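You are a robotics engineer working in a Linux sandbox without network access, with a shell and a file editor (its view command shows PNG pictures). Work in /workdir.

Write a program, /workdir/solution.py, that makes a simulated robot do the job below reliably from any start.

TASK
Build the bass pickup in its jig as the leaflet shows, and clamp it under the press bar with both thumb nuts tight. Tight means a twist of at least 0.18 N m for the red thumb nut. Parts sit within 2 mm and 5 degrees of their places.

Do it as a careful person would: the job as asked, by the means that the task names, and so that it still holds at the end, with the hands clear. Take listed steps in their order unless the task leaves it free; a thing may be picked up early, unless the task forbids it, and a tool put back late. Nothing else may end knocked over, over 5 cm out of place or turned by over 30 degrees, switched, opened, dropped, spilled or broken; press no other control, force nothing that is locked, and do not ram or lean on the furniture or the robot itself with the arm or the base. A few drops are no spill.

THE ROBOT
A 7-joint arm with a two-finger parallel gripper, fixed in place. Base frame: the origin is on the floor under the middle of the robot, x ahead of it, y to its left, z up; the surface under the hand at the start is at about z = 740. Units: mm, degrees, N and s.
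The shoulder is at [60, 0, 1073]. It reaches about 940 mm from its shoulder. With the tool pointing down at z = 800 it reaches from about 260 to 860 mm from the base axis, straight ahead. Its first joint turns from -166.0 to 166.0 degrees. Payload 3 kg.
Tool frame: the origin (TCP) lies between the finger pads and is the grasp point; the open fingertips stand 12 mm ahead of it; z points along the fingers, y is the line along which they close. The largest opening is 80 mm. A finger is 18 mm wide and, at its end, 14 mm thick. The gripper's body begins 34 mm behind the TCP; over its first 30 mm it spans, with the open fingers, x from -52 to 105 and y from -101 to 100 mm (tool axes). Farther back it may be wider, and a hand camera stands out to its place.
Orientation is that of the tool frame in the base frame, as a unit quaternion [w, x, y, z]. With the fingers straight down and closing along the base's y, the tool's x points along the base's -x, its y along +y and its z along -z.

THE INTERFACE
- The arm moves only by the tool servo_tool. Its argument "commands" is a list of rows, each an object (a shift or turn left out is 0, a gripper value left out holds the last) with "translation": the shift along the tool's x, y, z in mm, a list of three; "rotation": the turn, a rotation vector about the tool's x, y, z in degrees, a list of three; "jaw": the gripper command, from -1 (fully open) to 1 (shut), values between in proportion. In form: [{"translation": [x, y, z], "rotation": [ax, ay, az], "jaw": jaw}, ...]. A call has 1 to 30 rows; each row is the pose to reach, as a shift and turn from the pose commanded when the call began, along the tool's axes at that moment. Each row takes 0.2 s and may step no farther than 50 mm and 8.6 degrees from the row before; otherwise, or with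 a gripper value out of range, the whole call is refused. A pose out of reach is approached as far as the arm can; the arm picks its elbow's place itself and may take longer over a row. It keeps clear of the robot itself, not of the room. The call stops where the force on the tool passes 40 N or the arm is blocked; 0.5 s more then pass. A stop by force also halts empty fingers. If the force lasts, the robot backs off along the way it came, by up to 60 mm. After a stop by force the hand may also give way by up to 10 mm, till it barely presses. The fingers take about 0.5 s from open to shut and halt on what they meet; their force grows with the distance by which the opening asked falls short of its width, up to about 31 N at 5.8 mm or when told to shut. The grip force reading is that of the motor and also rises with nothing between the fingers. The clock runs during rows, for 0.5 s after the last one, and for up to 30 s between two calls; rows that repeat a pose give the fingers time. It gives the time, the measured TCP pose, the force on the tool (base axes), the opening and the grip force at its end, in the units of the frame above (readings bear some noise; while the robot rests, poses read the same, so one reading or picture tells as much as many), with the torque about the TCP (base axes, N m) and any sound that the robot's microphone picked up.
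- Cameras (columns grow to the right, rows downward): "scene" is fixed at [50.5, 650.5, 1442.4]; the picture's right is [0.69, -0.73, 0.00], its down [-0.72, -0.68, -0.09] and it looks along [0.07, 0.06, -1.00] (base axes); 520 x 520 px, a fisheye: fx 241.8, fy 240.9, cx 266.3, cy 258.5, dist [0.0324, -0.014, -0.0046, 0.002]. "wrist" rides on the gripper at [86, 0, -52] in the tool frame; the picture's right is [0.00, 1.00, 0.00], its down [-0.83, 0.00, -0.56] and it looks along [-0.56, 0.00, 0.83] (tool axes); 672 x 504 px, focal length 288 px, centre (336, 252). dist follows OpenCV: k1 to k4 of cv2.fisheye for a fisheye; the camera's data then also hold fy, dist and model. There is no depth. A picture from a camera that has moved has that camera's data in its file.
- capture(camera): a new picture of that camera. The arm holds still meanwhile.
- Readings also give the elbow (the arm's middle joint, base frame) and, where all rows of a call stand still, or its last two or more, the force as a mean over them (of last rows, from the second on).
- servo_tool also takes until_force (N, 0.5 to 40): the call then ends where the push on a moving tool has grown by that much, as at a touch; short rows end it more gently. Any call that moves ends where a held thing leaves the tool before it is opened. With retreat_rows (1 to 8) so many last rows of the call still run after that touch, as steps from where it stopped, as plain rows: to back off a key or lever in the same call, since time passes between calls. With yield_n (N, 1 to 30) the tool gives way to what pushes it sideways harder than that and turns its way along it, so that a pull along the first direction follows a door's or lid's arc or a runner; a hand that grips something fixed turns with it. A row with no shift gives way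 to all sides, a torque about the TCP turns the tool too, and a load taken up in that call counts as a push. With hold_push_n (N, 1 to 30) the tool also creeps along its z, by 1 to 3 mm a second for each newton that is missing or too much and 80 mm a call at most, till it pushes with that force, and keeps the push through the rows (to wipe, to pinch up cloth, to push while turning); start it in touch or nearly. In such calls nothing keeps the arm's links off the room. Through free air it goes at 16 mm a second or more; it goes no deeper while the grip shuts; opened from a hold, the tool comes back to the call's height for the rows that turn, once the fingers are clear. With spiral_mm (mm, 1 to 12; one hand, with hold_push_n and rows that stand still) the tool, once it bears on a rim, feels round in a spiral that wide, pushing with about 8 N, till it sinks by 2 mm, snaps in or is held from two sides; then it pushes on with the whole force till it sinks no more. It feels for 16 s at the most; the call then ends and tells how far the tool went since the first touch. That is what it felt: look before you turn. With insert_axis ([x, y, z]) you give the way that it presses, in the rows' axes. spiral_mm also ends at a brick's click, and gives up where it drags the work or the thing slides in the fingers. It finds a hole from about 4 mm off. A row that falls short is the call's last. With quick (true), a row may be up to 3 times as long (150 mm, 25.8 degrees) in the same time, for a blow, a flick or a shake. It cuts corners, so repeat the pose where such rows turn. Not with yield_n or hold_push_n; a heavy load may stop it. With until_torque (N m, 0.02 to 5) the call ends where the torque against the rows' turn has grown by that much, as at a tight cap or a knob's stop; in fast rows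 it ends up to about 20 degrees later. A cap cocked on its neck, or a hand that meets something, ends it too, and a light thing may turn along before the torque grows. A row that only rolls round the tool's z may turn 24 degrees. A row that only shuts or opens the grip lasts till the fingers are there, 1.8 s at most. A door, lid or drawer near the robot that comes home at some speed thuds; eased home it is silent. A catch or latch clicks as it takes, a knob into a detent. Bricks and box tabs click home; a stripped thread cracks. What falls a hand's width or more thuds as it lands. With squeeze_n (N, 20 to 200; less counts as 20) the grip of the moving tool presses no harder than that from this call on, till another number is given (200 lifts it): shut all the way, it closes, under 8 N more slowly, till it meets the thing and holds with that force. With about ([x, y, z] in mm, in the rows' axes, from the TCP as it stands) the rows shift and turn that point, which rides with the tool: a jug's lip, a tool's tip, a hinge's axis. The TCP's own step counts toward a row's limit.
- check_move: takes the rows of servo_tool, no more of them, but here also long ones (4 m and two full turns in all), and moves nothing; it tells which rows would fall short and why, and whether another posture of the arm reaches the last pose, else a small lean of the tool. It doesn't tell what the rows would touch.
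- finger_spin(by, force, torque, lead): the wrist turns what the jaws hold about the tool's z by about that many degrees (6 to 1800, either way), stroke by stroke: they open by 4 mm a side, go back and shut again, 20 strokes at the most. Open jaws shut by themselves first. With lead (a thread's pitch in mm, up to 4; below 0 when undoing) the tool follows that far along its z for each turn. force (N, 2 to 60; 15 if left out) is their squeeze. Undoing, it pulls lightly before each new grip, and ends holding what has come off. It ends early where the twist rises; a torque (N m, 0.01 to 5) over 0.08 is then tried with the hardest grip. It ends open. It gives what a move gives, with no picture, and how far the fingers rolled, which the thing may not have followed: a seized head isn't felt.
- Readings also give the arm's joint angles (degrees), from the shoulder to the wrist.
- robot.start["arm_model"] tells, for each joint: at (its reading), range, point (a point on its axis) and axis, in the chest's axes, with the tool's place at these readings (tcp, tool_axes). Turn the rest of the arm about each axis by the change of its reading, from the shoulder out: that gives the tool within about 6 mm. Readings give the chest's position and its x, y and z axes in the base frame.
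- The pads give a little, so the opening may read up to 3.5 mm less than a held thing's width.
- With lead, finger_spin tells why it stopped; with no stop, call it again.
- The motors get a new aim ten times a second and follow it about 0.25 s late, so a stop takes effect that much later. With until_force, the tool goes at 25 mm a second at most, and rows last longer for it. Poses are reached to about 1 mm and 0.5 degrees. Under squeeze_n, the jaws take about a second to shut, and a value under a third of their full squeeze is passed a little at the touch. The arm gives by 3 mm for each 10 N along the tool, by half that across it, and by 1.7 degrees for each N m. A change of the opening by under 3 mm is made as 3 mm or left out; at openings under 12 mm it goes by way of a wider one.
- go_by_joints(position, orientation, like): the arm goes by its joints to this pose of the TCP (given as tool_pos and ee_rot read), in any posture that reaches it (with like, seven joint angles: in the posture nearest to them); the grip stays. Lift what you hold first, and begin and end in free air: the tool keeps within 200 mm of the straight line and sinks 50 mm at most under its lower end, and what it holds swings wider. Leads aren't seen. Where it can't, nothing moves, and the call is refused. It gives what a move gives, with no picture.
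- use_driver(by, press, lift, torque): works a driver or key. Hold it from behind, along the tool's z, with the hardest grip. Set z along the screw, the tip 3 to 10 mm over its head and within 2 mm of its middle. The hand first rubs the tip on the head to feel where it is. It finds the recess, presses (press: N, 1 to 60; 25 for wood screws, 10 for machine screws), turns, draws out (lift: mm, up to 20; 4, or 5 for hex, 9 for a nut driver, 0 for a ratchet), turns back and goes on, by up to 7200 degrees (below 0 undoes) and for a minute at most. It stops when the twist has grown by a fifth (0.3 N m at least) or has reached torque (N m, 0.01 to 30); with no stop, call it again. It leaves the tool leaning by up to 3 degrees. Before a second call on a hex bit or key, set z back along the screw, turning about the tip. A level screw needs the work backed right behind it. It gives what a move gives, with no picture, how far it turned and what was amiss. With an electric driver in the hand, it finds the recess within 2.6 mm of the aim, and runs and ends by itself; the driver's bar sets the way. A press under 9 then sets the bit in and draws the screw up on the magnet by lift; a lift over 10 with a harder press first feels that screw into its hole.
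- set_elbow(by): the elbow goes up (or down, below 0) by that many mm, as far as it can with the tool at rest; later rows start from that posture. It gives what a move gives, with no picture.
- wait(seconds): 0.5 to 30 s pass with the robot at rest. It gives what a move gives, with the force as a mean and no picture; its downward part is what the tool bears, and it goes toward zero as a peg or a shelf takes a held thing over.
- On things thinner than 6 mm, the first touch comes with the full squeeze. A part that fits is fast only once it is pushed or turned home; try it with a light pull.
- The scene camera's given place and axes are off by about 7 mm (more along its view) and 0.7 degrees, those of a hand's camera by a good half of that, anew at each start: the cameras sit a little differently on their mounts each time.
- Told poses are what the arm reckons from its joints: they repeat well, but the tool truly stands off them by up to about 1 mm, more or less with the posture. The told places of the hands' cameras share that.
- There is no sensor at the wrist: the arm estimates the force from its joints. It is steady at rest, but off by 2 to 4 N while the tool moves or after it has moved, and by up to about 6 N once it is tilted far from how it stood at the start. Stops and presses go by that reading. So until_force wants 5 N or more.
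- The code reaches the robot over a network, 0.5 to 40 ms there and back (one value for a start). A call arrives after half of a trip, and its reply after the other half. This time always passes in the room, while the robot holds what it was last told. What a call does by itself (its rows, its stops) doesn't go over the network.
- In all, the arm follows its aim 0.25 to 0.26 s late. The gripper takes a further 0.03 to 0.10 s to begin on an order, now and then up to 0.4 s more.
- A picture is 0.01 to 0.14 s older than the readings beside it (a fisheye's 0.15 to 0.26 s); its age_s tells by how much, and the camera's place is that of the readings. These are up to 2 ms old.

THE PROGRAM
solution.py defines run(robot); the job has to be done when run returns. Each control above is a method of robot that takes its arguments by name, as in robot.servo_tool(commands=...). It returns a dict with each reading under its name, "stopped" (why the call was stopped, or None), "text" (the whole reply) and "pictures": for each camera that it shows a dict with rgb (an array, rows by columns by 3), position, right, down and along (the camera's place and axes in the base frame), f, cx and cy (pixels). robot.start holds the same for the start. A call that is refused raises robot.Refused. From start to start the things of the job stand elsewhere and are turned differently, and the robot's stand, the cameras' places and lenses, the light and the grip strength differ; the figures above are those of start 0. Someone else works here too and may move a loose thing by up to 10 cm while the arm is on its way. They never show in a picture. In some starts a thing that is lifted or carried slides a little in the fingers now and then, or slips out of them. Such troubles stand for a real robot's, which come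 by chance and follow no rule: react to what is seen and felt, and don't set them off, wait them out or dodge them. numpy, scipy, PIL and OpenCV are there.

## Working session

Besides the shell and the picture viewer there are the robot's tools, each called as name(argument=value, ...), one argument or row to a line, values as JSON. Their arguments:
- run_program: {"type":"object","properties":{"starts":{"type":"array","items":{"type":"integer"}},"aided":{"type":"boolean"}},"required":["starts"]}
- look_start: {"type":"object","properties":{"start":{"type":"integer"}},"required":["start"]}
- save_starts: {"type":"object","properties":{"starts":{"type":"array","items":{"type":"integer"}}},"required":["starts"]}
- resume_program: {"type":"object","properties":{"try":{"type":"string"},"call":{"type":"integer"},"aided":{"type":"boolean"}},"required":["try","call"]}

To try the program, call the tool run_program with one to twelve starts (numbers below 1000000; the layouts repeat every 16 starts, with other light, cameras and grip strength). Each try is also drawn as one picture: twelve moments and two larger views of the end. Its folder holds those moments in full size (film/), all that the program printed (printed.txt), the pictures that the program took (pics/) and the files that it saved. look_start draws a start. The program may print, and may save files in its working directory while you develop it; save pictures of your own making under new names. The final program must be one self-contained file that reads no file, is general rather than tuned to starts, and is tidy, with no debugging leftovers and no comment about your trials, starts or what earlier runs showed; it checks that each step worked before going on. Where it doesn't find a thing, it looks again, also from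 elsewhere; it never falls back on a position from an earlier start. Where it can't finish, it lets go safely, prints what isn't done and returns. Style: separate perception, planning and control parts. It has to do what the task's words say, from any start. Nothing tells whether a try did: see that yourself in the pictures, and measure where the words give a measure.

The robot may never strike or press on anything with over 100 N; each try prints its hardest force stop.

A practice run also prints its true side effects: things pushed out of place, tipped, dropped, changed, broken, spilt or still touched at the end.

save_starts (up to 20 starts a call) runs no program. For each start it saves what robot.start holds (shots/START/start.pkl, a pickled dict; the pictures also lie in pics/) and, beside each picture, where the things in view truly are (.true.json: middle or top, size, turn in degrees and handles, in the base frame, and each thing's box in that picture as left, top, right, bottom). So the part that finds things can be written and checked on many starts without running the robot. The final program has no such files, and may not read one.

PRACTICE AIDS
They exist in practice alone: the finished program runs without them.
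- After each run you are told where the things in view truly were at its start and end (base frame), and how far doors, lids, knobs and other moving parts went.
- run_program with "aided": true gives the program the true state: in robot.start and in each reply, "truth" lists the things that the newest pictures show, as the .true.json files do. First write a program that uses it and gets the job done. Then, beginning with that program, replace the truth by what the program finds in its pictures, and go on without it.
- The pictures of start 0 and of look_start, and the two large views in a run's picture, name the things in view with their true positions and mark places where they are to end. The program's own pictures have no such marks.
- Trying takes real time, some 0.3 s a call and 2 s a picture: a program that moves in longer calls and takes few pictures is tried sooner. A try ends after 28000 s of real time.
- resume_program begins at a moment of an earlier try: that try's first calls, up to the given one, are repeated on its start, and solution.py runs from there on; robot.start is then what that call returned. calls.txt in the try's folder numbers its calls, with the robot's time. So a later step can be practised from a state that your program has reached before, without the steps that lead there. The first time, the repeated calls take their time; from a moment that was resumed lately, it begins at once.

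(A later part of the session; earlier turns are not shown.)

```bash
cd /workdir && cat src/60_job.py
```

```text
# ======================================================================================================================
# The job
# ======================================================================================================================

@dataclass
class Step:
    shape: Shape
    base: int                     # the step whose part this one is set on, or None for the jig
    seat: np.ndarray              # in the frame of that part
    entry: float                  # how high over its seat the part comes clear of all that is below it


STEPS = ([Step(PLATE, None, shift(), 2.3)]
         + [Step(COIL, 0, shift(0, side * ROW_Y, PLATE.height), entry) for side, entry in ((1, 9.1), (-1, COIL.height))]
         + [Step(MAGNET, coil, shift(x), COIL.height) for coil in (1, 2) for x in BORE_X]
         + [Step(COVER, 0, shift(z=PLATE.height), MAGNET.height),
            Step(BAR, None, shift(z=SLEEVE_TOP), STUD_TOP - SLEEVE_TOP)]
         + [Step(NUT, None, shift(side * STUD_X, 0, SLEEVE_TOP + BAR.height), 11.1) for side in SIDES])

# Tool poses in polar form from which the bench is seen; bearings count from the jig's.
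SURVEY = ([(bearing, 370, 1010, 0, 0, 0) for bearing in (54, 27, 0, -27, -54)]
          + [(bearing, 695, 980, 0, 0, 0) for bearing in (-62, -37, -12, 12, 37, 62)]
          + [(bearing, 740, 1000, 0, -12, 175) for bearing in (60, 36, 12, -12, -36, -60)])
# Yaw from the jig's bearing, lean and distance of the close views of the jig.
CLOSE_VIEWS = [(180, 5, 160), (180, -20, 170), (90, -25, 190), (90, 20, 170),
               (0, -10, 170), (0, 15, 160), (-70, -25, 190)]
# Where a part is offered to its seat, in turn, until it goes in.
PROBES = [(0, 0), (0, 0), (0.9, 0), (-0.9, 0), (0, 0.8), (0, -0.8), (1.7, 0), (-1.7, 0)]
LAST_STRETCH = 1.5                # fingers that are to end right over the bench feel their way down so far
TIGHT = 0.18                      # N m
TWIST_NOISE = 0.2                 # N m that the highest of a few readings may be too high
NUT_LOBE = 30.0                   # degrees from one lobe of a nut to the next
NUT_ON_THREAD = 6.0               # how high over the bar a nut is when its thread meets the stud's


class Job:
    def __init__(self, robot):
        self.arm = Arm(robot)
        self.bench = self.outline = None
        self.held = None          # the part in the fingers, with its pose in the tool frame
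        self.drift = np.eye(4)    # how far the arm's reckoning is off while the hand is over the jig
        self.mishaps = []         # views of the place of the last setback, with their area
        self.to_do = [f'fit a {step.shape.name}' for step in STEPS] + ['tighten a thumb nut'] * 2

    # ---- Moving about ----

    def planner(self, without=None):
        return Planner(self.bench.things(without), self.bench.table_z)

    def go(self, goal, opening=None, to_seat=False):
        """Takes the hand, and what it holds, to the goal by a clear way."""
        start, hand = self.arm.pose, swept_hand(max(opening or 0, self.arm.opening))
        if to_seat:
            poses = self.planner().route_to_seat(start, goal, hand, self.held)
        elif self.held:
            poses = self.planner().low_route(start, goal, hand + self.held.solids())
        else:
            poses = self.planner().route(start, goal, hand)
        if poses is None:
            raise Setback('there is no clear way for the hand')
        self.arm.move(poses, opening)

    def straighten_arm(self):
        """Raises the elbow. Where the shoulder has swung round instead, it is turned back high over the bench."""
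        arm = self.arm
        arm.raise_elbow()
        if abs(arm.joints[2]) > 70:
            here = to_polar(arm.pose)
            clear, high = np.r_[here[:2], max(here[2], 880), here[3:]], np.r_[here[0], 580, 1020, 0, 0, here[5]]
            arm.follow(sweep(here, clear) + sweep(clear, high))
            if arm.pose[2, 3] > 960:
                arm.unwind(from_polar([here[0], 600, 1020, 0, 0, 0]))

    def look_from_above(self, polar):
        """A view from high over the bench, where nothing is in the way."""
        self.straighten_arm()
        self.arm.move(sweep(to_polar(self.arm.pose), np.array(polar, float)), 80)
        return self.arm.look()

    def look_from(self, poses):
        """Views from those of the poses that the hand can get to."""
        views, planner = [], self.planner()
        for pose in poses:
            if planner.leeway(pose, 80) >= ROOMY and planner.route(self.arm.pose, pose, swept_hand(80)) is not None:
                self.go(pose, 80)
                views.append(self.arm.look())
        return views

    # ---- Finding things ----

    def find_jig(self):
        for radius, bearing in itertools.product((620, 450), (20, 45, 70, 95, -5, -30, -55, -80)):
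            fit = fit_jig(self.look_from_above((bearing, radius, 980, 0, 0, 0)))
            if fit:
                return fit.pose
        raise Stuck('the jig is not to be found')

    def survey(self, bearing):
        return [self.look_from_above(np.add(polar, (bearing, 0, 0, 0, 0, 0))) for polar in SURVEY]

    def take_stock(self):
        """Finds the jig, calibrates the camera on it, and finds the leaflet and all loose things."""
        jig, views = self.find_jig(), []
        for aside in (0, 10, -8):
            views += self.survey(bearing_of(jig) + aside)
            far = best_views(views, JIG, jig, 8)
            rough = calibrate(self.arm.camera, far, jig)
            leaflet = rough is not None and find_leaflet(views, rough, rough[2, 3] - JIG_HEIGHT)
            if leaflet:
                break
        else:
            raise Stuck('the jig and its leaflet are not clearly seen')
        self.bench = Bench(rough, leaflet)
        close = self.look_from([looking_at(rough[:3, 3], bearing_of(rough) + yaw, lean, away)
                                for yaw, lean, away in CLOSE_VIEWS])
        jig = calibrate(self.arm.camera, far + close, rough)
        self.bench = Bench(rough if jig is None else jig, leaflet)
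        self.bench.update(views, BENCH_AREA)
        self.outline = self.bench.outline()

    def look_around(self, place):
        """Brings what is known of the things round this place up to date. Gives the views and the area they cover."""
        poses, radius, z = [], min(radius_of(place), 760), self.bench.table_z + 190
        for spin in (-70, 0, 90, 175):
            spots = [from_polar([bearing_of(place), radius - inward, z, 0, 0, spin]) for inward in (0, 50, 100)]
            poses += [pose for pose in spots if self.planner().leeway(pose, 80) >= ROOMY][:1]
        views, area = self.look_from(poses), square(place[:3, 3], 150)
        self.bench.update(views, area)
        return views, area

    def search_bench(self, shape):
        """Looks for a part all over the bench, and on top of the jig and the holders."""
        bench = self.bench
        for aside in (-10, 8):
            self.go(from_polar([bearing_of(self.arm.pose), 500, 1000, 0, 0, 0]), 80)
            bench.update(self.survey(bearing_of(bench.jig.pose) + aside), BENCH_AREA)
            for support in [bench.jig] + bench.lying_about(HOLDER) + bench.lying_about(REST):
                if not bench.lying_about(shape):
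                    bench.add_strays(*self.look_around(support.pose))
            if bench.lying_about(shape):
                return
        raise Stuck(f'no {shape.name} is to be found')

    def sight(self, thing):
        """Checks in a new picture that the thing is where it was, and sharpens its pose and those of its neighbours."""
        views = [self.arm.look()]
        if not self.bench.refit(thing, views):
            self.bench.loose.remove(thing)
            raise Setback(f'the {thing.shape.name} no longer lies as it did')
        for other in self.bench.loose:
            if other is not thing and distance(other.pose, thing.pose) < 60 + other.shape.half[0] + thing.shape.half[0]:
                self.bench.refit(other, views, 1.0)

    # ---- Taking and moving parts ----

    def take(self, thing, grasp):
        """Grips and lifts a loose thing. Tells whether it did, as a close look may show that the grasp won't do."""
        arm, shape, over = self.arm, thing.shape, self.planner().over
        self.go(over(thing.pose @ grasp.tool, grasp.opening, thing), grasp.opening)
        self.sight(thing)
        tool = thing.pose @ grasp.tool
        if self.planner(thing).leeway(tool, grasp.opening) < LEAST_GAP - 0.7:
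            return False
        arm.settle(over(tool, grasp.opening, thing), 0.7)
        feel_floor = shape is PLATE or lowest_point(hand_solids(tool, grasp.opening)) < self.bench.table_z + 1
        if arm.lower(arm.pose[2, 3] - tool[2, 3] - feel_floor * LAST_STRETCH, 2.0) > 2.5:
            raise Setback(f'the fingers met something beside the {shape.name}')
        self.sight(thing)
        tool = thing.pose @ grasp.tool
        if feel_floor:
            arm.settle(shift(z=LAST_STRETCH) @ tool, 1.0)
            arm.lower(LAST_STRETCH + 3.3, 0.5)
            arm.rise(0.7)
        else:
            arm.settle(tool, 0.8)
        arm.set_opening(0)
        widest = grasp.opening - 5 if thing.fallen else 2 * shape.half[1] + 1.5
        if arm.stopped or not arm.holds(shape) or arm.opening > widest:
            raise Setback(f'the fingers missed the {shape.name}')
        self.bench.loose.remove(thing)
        self.held = as_gripped(thing, arm.pose)
        arm.rise(CARRY_HEIGHT)
        if not (thing.tipped or held_crosswise(self.held)):
            self.measure_hold(arm.look(), 3.0 if tilt_of(inverse(POINT_DOWN) @ grasp.tool) > 3 else 1.0)
        return True

    def measure_hold(self, view, sway=1.0):
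        hold = fit_hold(self.held, view, sway)
        if hold is None:
            raise Setback(f'the {self.held.shape.name} is not seen in the fingers')
        self.held.pose = hold

    def let_go(self):
        self.arm.set_opening(self.arm.opening + 8)
        self.held = None

    def set_down(self, avoiding=()):
        """Sets the held part down at a free place, away from the things to avoid."""
        arm, held = self.arm, self.held
        spot = self.planner().free_place(held, arm.pose, arm.opening + 10, self.outline, avoiding)
        if spot is None:
            raise Stuck(f'there is no free place for the {held.shape.name}')
        released, resting = release_poses(held)
        self.go(shift(z=8) @ spot @ released @ inverse(held.pose))
        arm.lower(11.0)
        self.let_go()
        placed = Thing(held.shape, level(*spot[:2, 3], self.bench.table_z, yaw_of(spot)) @ resting)
        self.bench.loose.append(placed)
        arm.rise(SAFE_HEIGHT)
        if placed.fallen or placed.shape is NUT and tilt_of(released) > 5:
            self.look_around(spot)

    def drag(self, thing, poses):
        """Slides a flat thing over the bench under the shut fingertips."""
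        arm, planned = self.arm, thing.pose
        self.go(self.planner().over(poses[0], 0, thing), 50)
        self.sight(thing)
        if distance(thing.pose, planned) > 4:
            return
        arm.set_opening(0)
        arm.lower(arm.pose[2, 3] - poses[0][2, 3] - 4, 2.0)
        if not -5 < arm.lower(8.0) - 4 < 4:
            raise Setback(f'the fingertips did not land on the {thing.shape.name}')
        way = [shift(z=arm.pose[2, 3] - poses[0][2, 3]) @ pose for pose in poses]
        arm.slide([pose for a, b in itertools.pairwise(way) for pose in line(a, b, 5)])
        thing.pose = level(*(thing.pose + arm.pose - poses[0])[:2, 3], self.bench.table_z, yaw_of(thing.pose))
        arm.rise(SAFE_HEIGHT)
        self.look_around(thing.pose)

    def fetch(self, shape):
        """Gets a part of this shape into the fingers, held as fitting it needs."""
        for _ in range(10):
            if not self.bench.lying_about(shape):
                self.search_bench(shape)
            self.straighten_arm()
            move = next_move(self.bench, shape)
            if move is None:
                self.look_around(self.bench.lying_about(shape)[0].pose)
                raise Setback(f'the {shape.name} is out of reach')
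            if move.grasp is None:
                self.drag(move.thing, move.poses)
            elif self.take(move.thing, move.grasp):
                if self.held.shape is shape and fit_for_fitting(self.held):
                    return
                self.set_down(avoiding=[] if self.held.shape.name == shape.name else self.bench.lying_about(shape))
        raise Setback(f'there is no good hold of the {shape.name}')

    # ---- Fitting parts ----

    def seat_of(self, step):
        return (self.bench.jig if step.base is None else self.bench.built[step.base]).pose @ step.seat

    def look_at_jig(self):
        """A picture over the jig. Where it shows the fence, it also tells how far the arm's reckoning is off here."""
        view, jig = self.arm.look(), self.bench.jig
        held = [Thing(self.held.shape, view.tool @ self.held.pose)] if self.held else []
        solids = jig.solids()[2:] + solids_of(self.bench.built + held)
        fit = fit_pose(JIG, self.drift @ jig.pose, [view], (0.7, 0.7, 0.5, 0, 0, 0.2), solids, search=False)
        if fit.quality > 0.7 and fit.share > 0.15:
            self.drift = fit.pose @ inverse(jig.pose)
        return view

    def line_up(self, pose):
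        """Brings the held part to this pose over the jig, by sight."""
        self.measure_hold(self.look_at_jig())
        self.arm.settle(self.drift @ pose @ inverse(self.held.pose), 0.45)

    def height_over(self, seat):
        return (inverse(self.drift @ seat) @ self.arm.pose @ self.held.pose)[2, 3]

    def insert(self, step):
        """Lowers the held part into its seat, as far as the fingers can go."""
        arm, seat = self.arm, self.seat_of(step)
        hover = seat @ shift(z=step.entry + 2.5)
        self.go(shift(z=6) @ self.drift @ hover @ inverse(self.held.pose), to_seat=True)
        arm.move_to(self.drift @ hover @ inverse(self.held.pose))
        for attempt, aside in enumerate(PROBES):
            self.line_up(hover @ shift(*aside))
            end = NUT_ON_THREAD if step.shape is NUT else self.planner().lowest_hold(self.held, seat)
            if end > step.entry - 2:
                raise Setback(f'the {step.shape.name} has slid too far in the fingers')
            arm.lower(self.height_over(seat) - end + (2.0 if end < 1 or step.shape is NUT else 0))
            if self.height_over(seat) > end + 1.2:
                arm.lower(self.height_over(seat) - end + 0.5)
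            if self.height_over(seat) > end + 1.2 and attempt in (1, 4) and step.shape is not MAGNET:
                arm.feel_for_hole()
            if self.height_over(seat) < end + 1.2:
                return
            arm.move_to(self.drift @ hover @ inverse(self.held.pose), pace=5.0)
        raise Setback(f'the {step.shape.name} did not go in')

    def look_at_seat(self, step, proud):
        """Fits the step's part to a picture of its seat, over which it may stand proud by about that much."""
        seat, shape = self.seat_of(step), step.shape
        self.go(shift(z=max(shape.height, 14) + FINGERTIP + 22) @ seat @ POINT_DOWN, 80)
        self.bench.built.append(Thing(shape, seat))
        view = self.look_at_jig()
        self.bench.built.pop()
        spread = (0.4, 0.4, proud, 0, 0, 0) if shape.round else (0.5, 0.5, proud, 1, 1, 1)
        solids = solids_of(self.bench.things())
        fit = fit_pose(shape, self.drift @ seat, [view], spread, solids)
        if abs(step_between(self.drift @ seat, fit.pose)[2]) < 1.5 and shape is not NUT and fit.quality > 0.4:
            spread = (0.3, 0.3, 0, 0, 0, 0 if shape.round else 0.3)
            flat = fit_pose(shape, self.drift @ seat, [view], spread, solids, search=False)
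            fit = flat if flat.quality > fit.quality - 0.1 else fit
        return Fit(inverse(self.drift) @ fit.pose, fit.quality)

    def seen_in_place(self, step):
        """The pose of the step's part if a picture shows it in its seat, else None."""
        fit = self.look_at_seat(step, 2.0)
        off = step_between(self.seat_of(step), fit.pose)
        clear = fit.quality > (0.42 if step.shape.round else 0.6)
        return fit.pose if clear and np.linalg.norm(off[:3]) < 1.8 and np.linalg.norm(off[3:]) < 3 else None

    def straddle(self, nut, spin):
        """Puts the open fingers round a nut that sits on its stud."""
        grasp = grip(NUT, GRIP_HEIGHT[NUT])
        tool = from_polar(np.r_[to_polar(self.drift @ nut @ grasp.tool)[:3], 0, 0, spin])
        self.go(shift(z=NUT.height) @ tool, grasp.opening)
        if self.arm.lower(NUT.height, 2.0) > 2.5:
            raise Setback('the fingers met something beside the thumb nut')

    def screw_on(self, step):
        """Runs the held nut down until it bears on the bar."""
        seat, self.held = self.seat_of(step), None
        for _ in range(4):
            for _ in range(3):
                if self.arm.spin(TIGHT + 0.07):
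                    break
            self.arm.set_opening(grip(NUT, GRIP_HEIGHT[NUT]).opening)
            self.straighten_arm()
            fit = self.look_at_seat(step, 4.0)
            height = step_between(seat, fit.pose)[2]
            if fit.quality < 0.4 or height < 1:
                return
            self.straddle(seat @ shift(z=height), 90)

    def tighten(self, nut):
        """Turns a nut with the hardest grip, a lobe at a time, until it is surely tight. Gives the twist reached.

        Once the pads slip, the twist peaks at each lobe. Single readings are coarse, so lobes are averaged.
        """
        arm, idle, twists = self.arm, [], []
        for _ in range(5):
            self.straddle(nut.pose, 185)
            idle += arm.twists(NUT_LOBE) + arm.twists(NUT_LOBE)
            arm.set_opening(0)
            lobes, surely = [], 0.0
            while surely < TIGHT and to_polar(arm.pose)[5] > -70:
                lobes.append(arm.twists(NUT_LOBE))
                twist = np.mean(lobes, axis=0).max() - np.mean(idle)
                surely = twist - TWIST_NOISE / math.sqrt(len(lobes))
            twists.append(twist)
            arm.set_opening(arm.opening + 14)
            if surely >= TIGHT:
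                return twist
        return max(twists)

    def clamp(self, slack):
        """Tightens the nuts in the list, and strikes those that are tight off it."""
        for nut in list(slack):
            twist = self.tighten(nut)
            if twist >= TIGHT:
                print(f'A thumb nut is tight at about {twist:.2f} N m.')
                slack.remove(nut)
                self.to_do.pop(0)
        if slack:
            raise Setback('a thumb nut reads too little twist')
        self.go(shift(z=130) @ self.bench.jig.pose @ POINT_DOWN, 80)

    def fit(self, step):
        """Fits one part and sees that it is in its place."""
        pose = self.seen_in_place(step) if self.bench.missing(step.shape) else None
        if pose is None:
            while self.mishaps:
                self.bench.add_strays(*self.mishaps.pop())
            self.fetch(step.shape)
            self.insert(step)
            if step.shape is NUT:
                self.screw_on(step)
            else:
                self.let_go()
            pose = self.seen_in_place(step)
        if pose is None:
            raise Setback(f'the {step.shape.name} is not seen in its place')
        self.bench.built.append(Thing(step.shape, pose))

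    # ---- The whole job ----

    def free_hand(self):
        """Lifts the hand clear after a setback, and sets down what it still holds."""
        arm = self.arm
        if self.held and not arm.holds(self.held.shape):
            self.held = None
        if not self.held:
            arm.set_opening(min(80, arm.opening + 8) if arm.opening > 5 else 14)
        arm.follow(line(arm.pose, shift(z=SAFE_HEIGHT) @ arm.pose, 10))
        if self.held:
            self.set_down()

    def recover(self):
        place = self.arm.pose
        self.free_hand()
        self.straighten_arm()
        if self.outline is not None:
            self.mishaps = [self.look_around(place)]

    def persist(self, action, *arguments, attempts=8):
        """Does something, and tries it again after each setback."""
        for attempt in range(1, attempts + 1):
            try:
                if attempt > 1:
                    self.recover()
                return action(*arguments)
            except Setback as setback:
                if attempt == attempts:
                    raise Stuck(setback) from None
                print(f'Trying again: {setback}.')

    def carry_out(self):
        self.persist(self.take_stock, attempts=3)
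        for step in STEPS:
            self.persist(self.fit, step)
            self.to_do.pop(0)
        self.persist(self.clamp, self.bench.built[-2:], attempts=4)

    def withdraw(self):
        """Leaves the hand empty and clear of the work. What it can't carry away, it lets go right under it."""
        try:
            self.free_hand()
        except (Setback, Stuck):
            if self.held:
                self.arm.lower(self.arm.pose[2, 3] - self.bench.table_z, 2.0)
                self.let_go()
        self.arm.follow(line(self.arm.pose, shift(z=70) @ self.arm.pose, 15))


def run(robot):
    job = Job(robot)
    try:
        job.carry_out()
        print('The pickup is built and clamped.')
    except Stuck as stuck:
        left = ', '.join(f'{task} ({count})' for task, count in collections.Counter(job.to_do).items())
        print(f'Stopped: {stuck}. Not done: {left}.')
    job.withdraw()
```

```bash
cd /workdir && cat src/50_arm.py && cat dev/t53.py && cat dev/mk.sh
```

```text
# ======================================================================================================================
# Control
# ======================================================================================================================

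class Setback(Exception):
    """A step didn't work; it can be tried again after a look round."""


class Stuck(Exception):
    """The job can't go on."""


STILL = np.zeros(6)
TOUCH_FORCE = 6.0


class Arm:
    """Moves the hand and keeps its latest readings."""

    def __init__(self, robot):
        self.robot, self.camera = robot, Camera()
        self.read(robot.start)

    def read(self, reply):
        w, x, y, z = reply['ee_rot']
        self.pose = frame(reply['tool_pos'], Rotation.from_quat([x, y, z, w]).as_matrix())
        self.opening, self.joints = reply['grip_width'], np.array(reply['joint angles'])
        self.force, self.torque = np.array(reply['contact_force']), np.array(reply['wrist_torque'])
        self.stopped, self.text = reply['stopped'], reply['text']

    def call(self, control, **arguments):
        try:
            return getattr(self.robot, control)(**arguments)
        except self.robot.Refused as refusal:
            raise Setback(f'the robot refused a call ({refusal})') from None

    def look(self):
        return View(self.call('capture', camera='wrist')['pictures']['wrist'], self.pose, self.opening, self.camera)

    def send(self, steps, opening=None, **options):
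        """One call, with rows given as steps from where the tool stands."""
        rows = [{'translation': step[:3].tolist(), 'rotation': step[3:].tolist()} for step in np.array(steps, float)]
        if opening is not None:
            for row in rows:
                row['jaw'] = float(np.clip(1 - opening / 40, -1, 1))
        self.read(self.call('servo_tool', commands=rows, **options))

    def follow(self, poses, opening=None, **options):
        """Goes through the poses, a row for each. Tells whether the arm got to the last one."""
        for first in range(0, len(poses), 27):
            part = poses[first:first + 27]
            part = line(self.pose, part[0], 48)[:-1][:3] + part
            self.send([step_between(self.pose, pose) for pose in part], opening, **options)
            if self.stopped or distance(self.pose, part[-1]) > 12:
                return False
        return True

    def move(self, poses, opening=None):
        """Goes through poses in free air."""
        if poses and not self.follow(poses + poses[-1:], opening):
            raise Setback(f'a move fell short ({self.stopped or "out of reach"})')

    def move_to(self, goal, opening=None, pace=20.0):
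        self.move(line(self.pose, goal, pace), opening)

    def settle(self, goal, tolerance=0.5):
        for _ in range(2):
            if distance(self.pose, goal) > tolerance:
                self.move_to(goal)

    def lower(self, depth, pace=1.0, force=TOUCH_FORCE):
        """Goes straight down by depth, or until the hand meets something. Gives how far it is short."""
        goal = shift(z=-depth) @ self.pose
        self.follow(line(self.pose, goal, pace), until_force=force)
        return self.pose[2, 3] - goal[2, 3]

    def rise(self, height, opening=None, pace=10.0):
        self.move_to(shift(z=height) @ self.pose, opening, pace)

    def set_opening(self, opening):
        self.send([STILL] * 3, opening)

    def holds(self, shape):
        """Whether the shut fingers stand far enough apart for such a part. The pads give a little."""
        return self.opening > 2 * shape.half[1] - 6

    def downward(self):
        return (-self.pose[2, :3]).tolist()

    def feel_for_hole(self):
        self.send([STILL] * 2, hold_push_n=8, spiral_mm=3, insert_axis=self.downward())

    def slide(self, poses):
        """Goes through the poses while it presses down."""
        return self.follow(poses, hold_push_n=8, insert_axis=self.downward())

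    def spin(self, torque):
        """Runs a nut down its thread for some turns. Tells whether its twist rose."""
        self.read(self.call('finger_spin', by=1440, force=15, torque=torque, lead=1.0))
        return self.stopped is not None

    def twists(self, angle):
        """Turns the hand clockwise by this angle in six steps. Gives the twist that it reads after each."""
        readings = []
        for _ in range(6):
            self.send([np.r_[0, 0, 0, 0, 0, angle / 6]] * 2)
            readings.append(self.torque[2])
        return readings

    def raise_elbow(self):
        """Puts the elbow back up, as planning takes it to be."""
        if abs(self.joints[2]) > 22:
            self.read(self.call('set_elbow', by=300))

    def unwind(self, pose):
        """Goes to a pose in free air by the joints, into the posture that planning takes the arm to have."""
        x, y, z, w = Rotation.from_matrix(pose[:3, :3]).as_quat().tolist()
        position, like = pose[:3, 3].tolist(), arm_joints(pose).tolist()
        self.read(self.call('go_by_joints', position=position, orientation=[w, x, y, z], like=like))
import sys; sys.path.insert(0,'dev')
from sim import *
ims=[]
for n in map(int,sys.argv[1].split(',')):
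    b=layout('real',n); things0=list(b.things()); paths=[]; row=[]; T=0; unease=0
    for step in STEPS:
        seat=(b.jig if step.base is None else b.built[step.base]).pose@step.seat
        ws=sorted(b.lying_about(step.shape),key=lambda t:distance(t.pose,b.jig.pose)); th=ws[0]
        g=Planner(b.things(th),b.table_z).fitting_grasp(th); b.loose.remove(th)
        if g:
            tool=th.pose@g.tool; held=as_gripped(th,tool); P=Planner(b.things(),b.table_z); at=shift(z=29)@tool
            goal=seat@shift(z=step.entry+8.5)@inverse(held.pose); hand=swept_hand(2*step.shape.half[1])
            old=P.low_route(at,goal,hand+held.solids()); t0=time.time(); new=P.route_to_seat(at,goal,hand,held); T=max(T,time.time()-t0)
            H=lambda w:max(P.height_of(p,held.solids()) for p in w)
            on=lambda w:sum(Room(riding_with(shift(z=-P.height_of(p,held.solids()))@p,held.solids())).clearance(Room(b.jig.solids()))<0 for p in w)
            unease+=sum(arm_joints(p,0.5) is None for p in new)-sum(arm_joints(p,0.5) is None for p in old)
            row.append(f'{step.shape.name[:3]} {H(new):.0f}/{on(new)}/{len(new)}'); paths.append(([p[:3,3] for p in [at]+new],(0,255,0) if step.shape is MAGNET else (255,80,80)))
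        b.built.append(Thing(step.shape,seat))
    print(n,f'{T:.1f}s',unease,' '.join(row),flush=True); ims.append(top(things0,paths,scale=0.7,text=str(n)))
sheet(ims,f'/tmp/routes_{sys.argv[2]}.png',cols=4)
#!/bin/bash
# mk.sh "{step: drops}" last_step
sed "s/__DROPS__/$1/; s/__LAST__/$2/" dev/drop2.py > /tmp/drop2.py; python3 dev/build.py dev/dbg.py /tmp/drop2.py
```

```bash
cd /workdir && cat src/00_head.py
```

```text
"""Builds a bass pickup in its jig and clamps it under the press bar.

Order of work (from the leaflet): baseplate, two coils, eight rod magnets, cover, press bar, two thumb nuts.
The file has five parts: geometry and shapes, perception, planning, control, and the job itself.
Lengths are in mm, angles in degrees; a pose is a 4 x 4 matrix in the base frame unless said otherwise.
"""
import collections
import functools
import heapq
import itertools
import math
from dataclasses import dataclass, field

import cv2
import numpy as np
from scipy import ndimage
from scipy.spatial.transform import Rotation


# ======================================================================================================================
# Geometry and shapes
# ======================================================================================================================

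def frame(position=(0, 0, 0), axes=None):
    pose = np.eye(4)
    pose[:3, 3] = position
    if axes is not None:
        pose[:3, :3] = axes
    return pose


def shift(x=0.0, y=0.0, z=0.0):
    return frame((x, y, z))


def turn(x=0.0, y=0.0, z=0.0):
    """The turn by this rotation vector."""
    return frame(axes=cv2.Rodrigues(np.radians([x, y, z]))[0])


def level(x, y, z, yaw=0.0):
    return shift(x, y, z) @ turn(z=yaw)


def inverse(pose):
    return frame(-pose[:3, :3].T @ pose[:3, 3], pose[:3, :3].T)


def apply(pose, points):
    return np.asarray(points, float) @ pose[:3, :3].T + pose[:3, 3]


def nudged(pose, step):
    """The pose shifted by step[:3] and turned by step[3:] along its own axes."""
    return pose @ shift(*step[:3]) @ turn(*step[3:])


def step_between(a, b):
    """The step for which nudged(a, step) is b."""
    local = inverse(a) @ b
    return np.r_[local[:3, 3], np.degrees(Rotation.from_matrix(local[:3, :3]).as_rotvec())]


def distance(a, b):
    return float(np.linalg.norm(a[:3, 3] - b[:3, 3]))


def angle_between(a, b):
    return float(np.linalg.norm(step_between(a, b)[3:]))


def yaw_of(pose):
    return math.degrees(math.atan2(pose[1, 0], pose[0, 0]))


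def tilt_of(pose):
    return math.degrees(math.acos(np.clip(pose[2, 2], -1, 1)))


def wrap(angle, period=360.0):
    return (angle + period / 2) % period - period / 2


def facing_like(pose, other):
    """The pose, or the same turned end for end, whichever is nearer to the other."""
    return pose if pose[:3, 0] @ other[:3, 0] >= 0 else pose @ turn(z=180)


def heading(angle):
    return np.array([math.cos(math.radians(angle)), math.sin(math.radians(angle)), 0.0])


def unit(vectors):
    return vectors / np.maximum(np.linalg.norm(vectors, axis=-1, keepdims=True), 1e-9)


def box(x, y, z):
    """A box as its two opposite corners, from three (from, to) pairs."""
    return np.sort(np.array([x, y, z], float), axis=1).T


def slab(half_x, half_y, z0, z1, x=0.0, y=0.0):
    return box((x - half_x, x + half_x), (y - half_y, y + half_y), (z0, z1))


def corners(a_box):
    return np.array(list(itertools.product(*a_box.T)))


BRIGHTER, DARKER, UNKNOWN = (0.58, 0.58, 0.58), (-0.58, -0.58, -0.58), (0, 0, 0)
REDDER, BLUER = (0.8, 0, -0.6), (-1, 0, 0)


@dataclass
class Wall:
    """Sample points of an upright wall. Its upper and lower borders show as edges in a picture."""
    xy: np.ndarray
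    outward: np.ndarray
    z0: float
    z1: float
    contrast: tuple = UNKNOWN     # how the colour inside differs from that outside
    crease: bool = True           # whether the border between two visible faces shows
    capped: bool = False          # whether another wall stands for its upper border
    circle: tuple = None          # (x, y, radius) of a round wall


def straight(a, b, z0, z1, pitch=4.0, **options):
    """A flat wall from a to b whose outside lies on the right."""
    a, b = np.array(a, float), np.array(b, float)
    count = max(2, round(np.linalg.norm(b - a) / pitch))
    along = unit(b - a)
    xy = a + (b - a) * (np.arange(count)[:, None] + 0.5) / count
    return Wall(xy, np.tile([along[1], -along[0]], (count, 1)), z0, z1, **options)


def rectangle(half_x, half_y, trim, z0, z1, pitch=4.0, **options):
    x, y = half_x - trim, half_y - trim
    sides = [((-x, -half_y), (x, -half_y)), ((half_x, -y), (half_x, y)),
             ((x, half_y), (-x, half_y)), ((-half_x, y), (-half_x, -y))]
    return [straight(a, b, z0, z1, min(pitch, math.dist(a, b) / 6), **options) for a, b in sides]


def cylinder(x, y, radius, z0, z1, count=24, **options):
    outward = np.array([heading(360 * k / count)[:2] for k in range(count)]).reshape(-1, 2)
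    return Wall([x, y] + radius * outward, outward, z0, z1, circle=(x, y, radius), **options)


def hole(x, y, radius, z, count=12):
    rim = cylinder(x, y, radius, z, z, count)
    return Wall(rim.xy, -rim.outward, z, z, BRIGHTER)


@dataclass(eq=False)
class Shape:
    """What a kind of thing looks like and the room it takes. Its origin is the middle of its foot."""
    name: str
    walls: list
    boxes: list
    round: bool = False
    roughness: float = 0.0        # how far the true outline strays from the walls

    @property
    def half(self):
        return self.boxes[0][1, :2]

    @property
    def height(self):
        return self.boxes[0][1, 2]


TABLE_Z = 740.0
JIG_HEIGHT = 16.4
ROW_Y = 11.2                      # the two coils lie this far to each side of the middle
BORE_X = (-28.5, -9.5, 9.5, 28.5)
PIN_X = 38.5
PIN_TOP = 12.0
STUD_X = 68.0
SLEEVE_TOP = 22.1
STUD_TOP = 45.2
SIDES = (1, -1)
PINS = [(a * PIN_X, b * ROW_Y) for a in SIDES for b in SIDES]
BORES = [(x, b * ROW_Y) for b in SIDES for x in BORE_X]


def fence_walls():
    """The blue fence round the nest: two U-shaped halves."""
    x, y, thick, gap, trim = 47.45, 25.95, 4.85, 16.5, 1.2
    ring = [(gap, y + thick), (gap, y), (x, y), (x, -y), (gap, -y), (gap, -y - thick),
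            (x + thick, -y - thick), (x + thick, y + thick)]
    walls = []
    for side in SIDES:
        points = side * np.array(ring)
        for a, b in zip(points, np.roll(points, -1, axis=0)):
            inset = trim * unit(b - a)
            walls.append(straight(a + inset, b - inset, 0, 2.25, contrast=BLUER, crease=False))
    return walls


JIG = Shape('jig', fence_walls(),
            [slab(90, 43, -JIG_HEIGHT, 0), slab(110, 12, -JIG_HEIGHT, -8)]
            + [slab(7, 7, 0, SLEEVE_TOP, s * STUD_X) for s in SIDES]
            + [slab(3, 3, SLEEVE_TOP, STUD_TOP, s * STUD_X) for s in SIDES])
PLATE = Shape('baseplate',
              rectangle(46.95, 25.4, 1.5, 0.1, 2.7) + [cylinder(x, y, 1.5, 3.5, 10, 0) for x, y in PINS],
              [slab(47.1, 25.55, 0, 2.9)] + [slab(1.5, 1.5, 2.9, PIN_TOP, x, y) for x, y in PINS])
COIL = Shape('coil',
             rectangle(43.4, 10.75, 6, 14, 14, 6) + [hole(x, 0, 4.95, 14, 18) for x in BORE_X]
             + [hole(s * PIN_X, 0, 1.8, 14, 8) for s in SIDES],
             [slab(43.4, 10.8, 0, 14)])
COIL_ON_EDGE = Shape('coil',        # a coil that has fallen on its side shows its copper winding
                     [straight((-32 * s, -5.5 * s), (32 * s, -5.5 * s), 21, 21, contrast=REDDER) for s in SIDES]
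                     + [straight((40.5 * s, -4.5 * s), (40.5 * s, 4.5 * s), 19, 19, 1.5, contrast=REDDER)
                        for s in SIDES],
                     [slab(43.4, 7, 0, 21.6)], roughness=0.5)
MAGNET = Shape('magnet', [cylinder(0, 0, 4.75, 0.7, 18.3, 32), cylinder(0, 0, 4.05, 19, 19, 32)],
               [slab(4.75, 4.75, 0, 19)], round=True)
# From afar a magnet shows as a bright dot on a dark stalk or, when it has fallen over, as a bright stroke on the dark
# bench and as a mere outline on lighter things.
STANDING_MAGNET = Shape('magnet',
                        [cylinder(0, 0, 4.55, 18.6, 18.6, 32, contrast=BRIGHTER),
                         cylinder(0, 0, 4.75, 0.5, 17.5, contrast=DARKER, crease=False, capped=True)],
                        MAGNET.boxes, round=True, roughness=0.1)
LYING_MAGNET = Shape('magnet', rectangle(9, 3.2, 0.5, 7, 7, contrast=BRIGHTER),
                     [slab(9.5, 4.75, 0, 9.5)], roughness=0.8)
MAGNET_OUTLINE = Shape('magnet', rectangle(9.5, 4.9, 0.7, 5, 5), LYING_MAGNET.boxes, roughness=0.4)
ON_ITS_SIDE = shift(-9.5, 0, 4.75) @ turn(y=90)       # the pose of a fallen magnet in the frame of that stroke
END_FOR_END = shift(z=19) @ turn(x=180)
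COVER = Shape('cover',
              rectangle(46.15, 24.65, 5, 0, 16, 6) + [hole(x, y, 5.2, 16) for x, y in BORES],
              [slab(46.2, 24.7, 0, 16)])
BAR = Shape('press bar',
            rectangle(81.95, 18, 5, 0, 12, 6) + [hole(s * STUD_X, 0, 3.6, 12, 16) for s in SIDES],
            [slab(82, 18, 0, 12)])
NUT = Shape('thumb nut', [cylinder(0, 0, 12.4, 5.3, 14.6, 48), hole(0, 0, 3.2, 15, 24)],
            [slab(13, 13, 0, 15)], round=True, roughness=0.3)
NUT_HULLS = [np.array([radius * heading(angle) + (0, 0, z) for angle in range(0, 360, 20) for z in heights])
             for radius, heights in ((12.7, (5.2, 14.8)), (7.0, (0, 5.2)))]      # its red head and its brass collar
NUT_HEAD = (0, 0, 10)             # the middle of that head
NUT_TILTS = (0, 90, 180)          # a nut rests upright, on its rim or upside down
HOLDER = Shape('magnet holder',
               rectangle(72, 38, 4, 0, 16.5, 6)
               + [hole(x, s * 20, 5.2, 16.5) for x in (-54, -18, 18, 54) for s in SIDES],
               [slab(72, 38, 0, 17)])
REST = Shape('plate rest',
             [straight((-25 * s, -20 * s), (25 * s, -20 * s), 0, 3.5) for s in SIDES]
             + [straight(s * np.array(a), s * np.array(b), 0, 11, 3) for s in SIDES
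                for a, b in (((34, -19), (34, 19)), ((27, -20), (33, -20)), ((33, 20), (27, 20)))],
             [slab(34, 20, 0, 3.5)] + [slab(4, 20, 0, 11, s * 30) for s in SIDES])
LEAFLET_SLOPE = turn(x=54)
LEAFLET_FOOT = Shape('leaflet', [straight((-210, 0), (210, 0), 1, 1, contrast=BRIGHTER)], [slab(210, 1, 0, 1)])
LEAFLET = Shape('leaflet',
                [straight(a, b, 0, 0, 8, contrast=BRIGHTER)
                 for a, b in itertools.pairwise([(-210, 200), (-210, 0), (210, 0), (210, 200)])],
                [box((-212, 212), (0, 330), (-150, 2))])
PARTS = (PLATE, COIL, COIL_ON_EDGE, MAGNET, COVER, BAR, NUT)


@dataclass(eq=False)
class Thing:
    shape: Shape
    pose: np.ndarray

    def solids(self):
        return [(self.pose, a_box) for a_box in self.shape.boxes]

    @property
    def fallen(self):
        return self.shape is MAGNET and tilt_of(self.pose) > 80

    @property
    def tipped(self):
        return self.shape is NUT and tilt_of(self.pose) > 80


def nut_floor(pose):
    return apply(pose, np.vstack(NUT_HULLS))[:, 2].min()


def tilted_nut(tilt):
    """The pose of a nut that is tilted toward x and touches the level of the origin, with its head over it."""
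    pose = turn(y=tilt) @ inverse(shift(*NUT_HEAD))
    return shift(z=-nut_floor(pose)) @ pose


def solids_of(things):
    return [solid for thing in things for solid in thing.solids()]


@functools.lru_cache
def finger_boxes(opening):
    """The two fingers in the tool frame, in steps from their tips to the hand."""
    steps = [(9.0, 0, 14.3, -5, 12), (10, 6, 18, -13, -5), (10, 8, 23, -23, -13), (11, 8, 27, -46, -23)]
    return [box((-x, x), (side * (opening / 2 + y0), side * (opening / 2 + y1)), (z0, z1))
            for x, y0, y1, z0, z1 in steps for side in SIDES]


FINGERTIP = 12.0
HAND_BOXES = [box((-33, 33), (-102, 102), (-100, -34)), box((-52, 0), (-60, 60), (-100, -48)),
              box((30, 96), (-26, 26), (-100, -46)), box((30, 108), (-26, 26), (-100, -60)),
              box((-55, 55), (-55, 55), (-260, -100))]


class Room:
    """A set of solid boxes, to be kept clear of."""

    def __init__(self, solids):
        poses = np.array([pose for pose, _ in solids])
        boxes = np.array([a_box for _, a_box in solids])
        self.axes = poses[:, :3, :3].transpose(0, 2, 1)
        self.middles = poses[:, :3, 3] + np.einsum('nij,nj->ni', poses[:, :3, :3], boxes.mean(1))
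        self.halves = (boxes[:, 1] - boxes[:, 0]) / 2
        self.lowest = self.middles[:, 2] - (np.abs(self.axes[..., 2]) * self.halves).sum(1)

    def clearance(self, other, enough=30.0):
        """The least gap between the two sets, by separating axes; below zero where they overlap."""
        apart = other.middles[None] - self.middles[:, None]
        sizes = np.linalg.norm(self.halves, axis=1)[:, None] + np.linalg.norm(other.halves, axis=1)
        i, j = np.nonzero(np.linalg.norm(apart, axis=2) < sizes + enough)
        if not len(i):
            return enough
        a, b = self.axes[i], other.axes[j]
        crossed = np.cross(a[:, :, None], b[:, None]).reshape(-1, 9, 3)
        axes = unit(np.concatenate([a, b, crossed], axis=1))
        gaps = (np.abs(axes @ apart[i, j][..., None]) - np.abs(axes @ a.transpose(0, 2, 1)) @ self.halves[i][..., None]
                - np.abs(axes @ b.transpose(0, 2, 1)) @ other.halves[j][..., None])
        gaps[np.linalg.norm(axes, axis=2) < 0.5] = -np.inf
        return min(enough, float(gaps.max(1).min()))


def hand_solids(tool, opening):
    return [(tool, part) for part in finger_boxes(opening) + HAND_BOXES]


def swept_hand(opening):
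    """The solids, in the tool frame, that the hand may fill at this or any smaller opening."""
    fingers = [box(part[:, 0], (-part[1, 1], part[1, 1]), part[:, 2]) for part in finger_boxes(opening)[::2]]
    return [(shift(), part) for part in fingers + HAND_BOXES]


def riding_with(tool, solids):
    return [(tool @ pose, a_box) for pose, a_box in solids]


def lowest_point(solids):
    return Room(solids).lowest.min()
```

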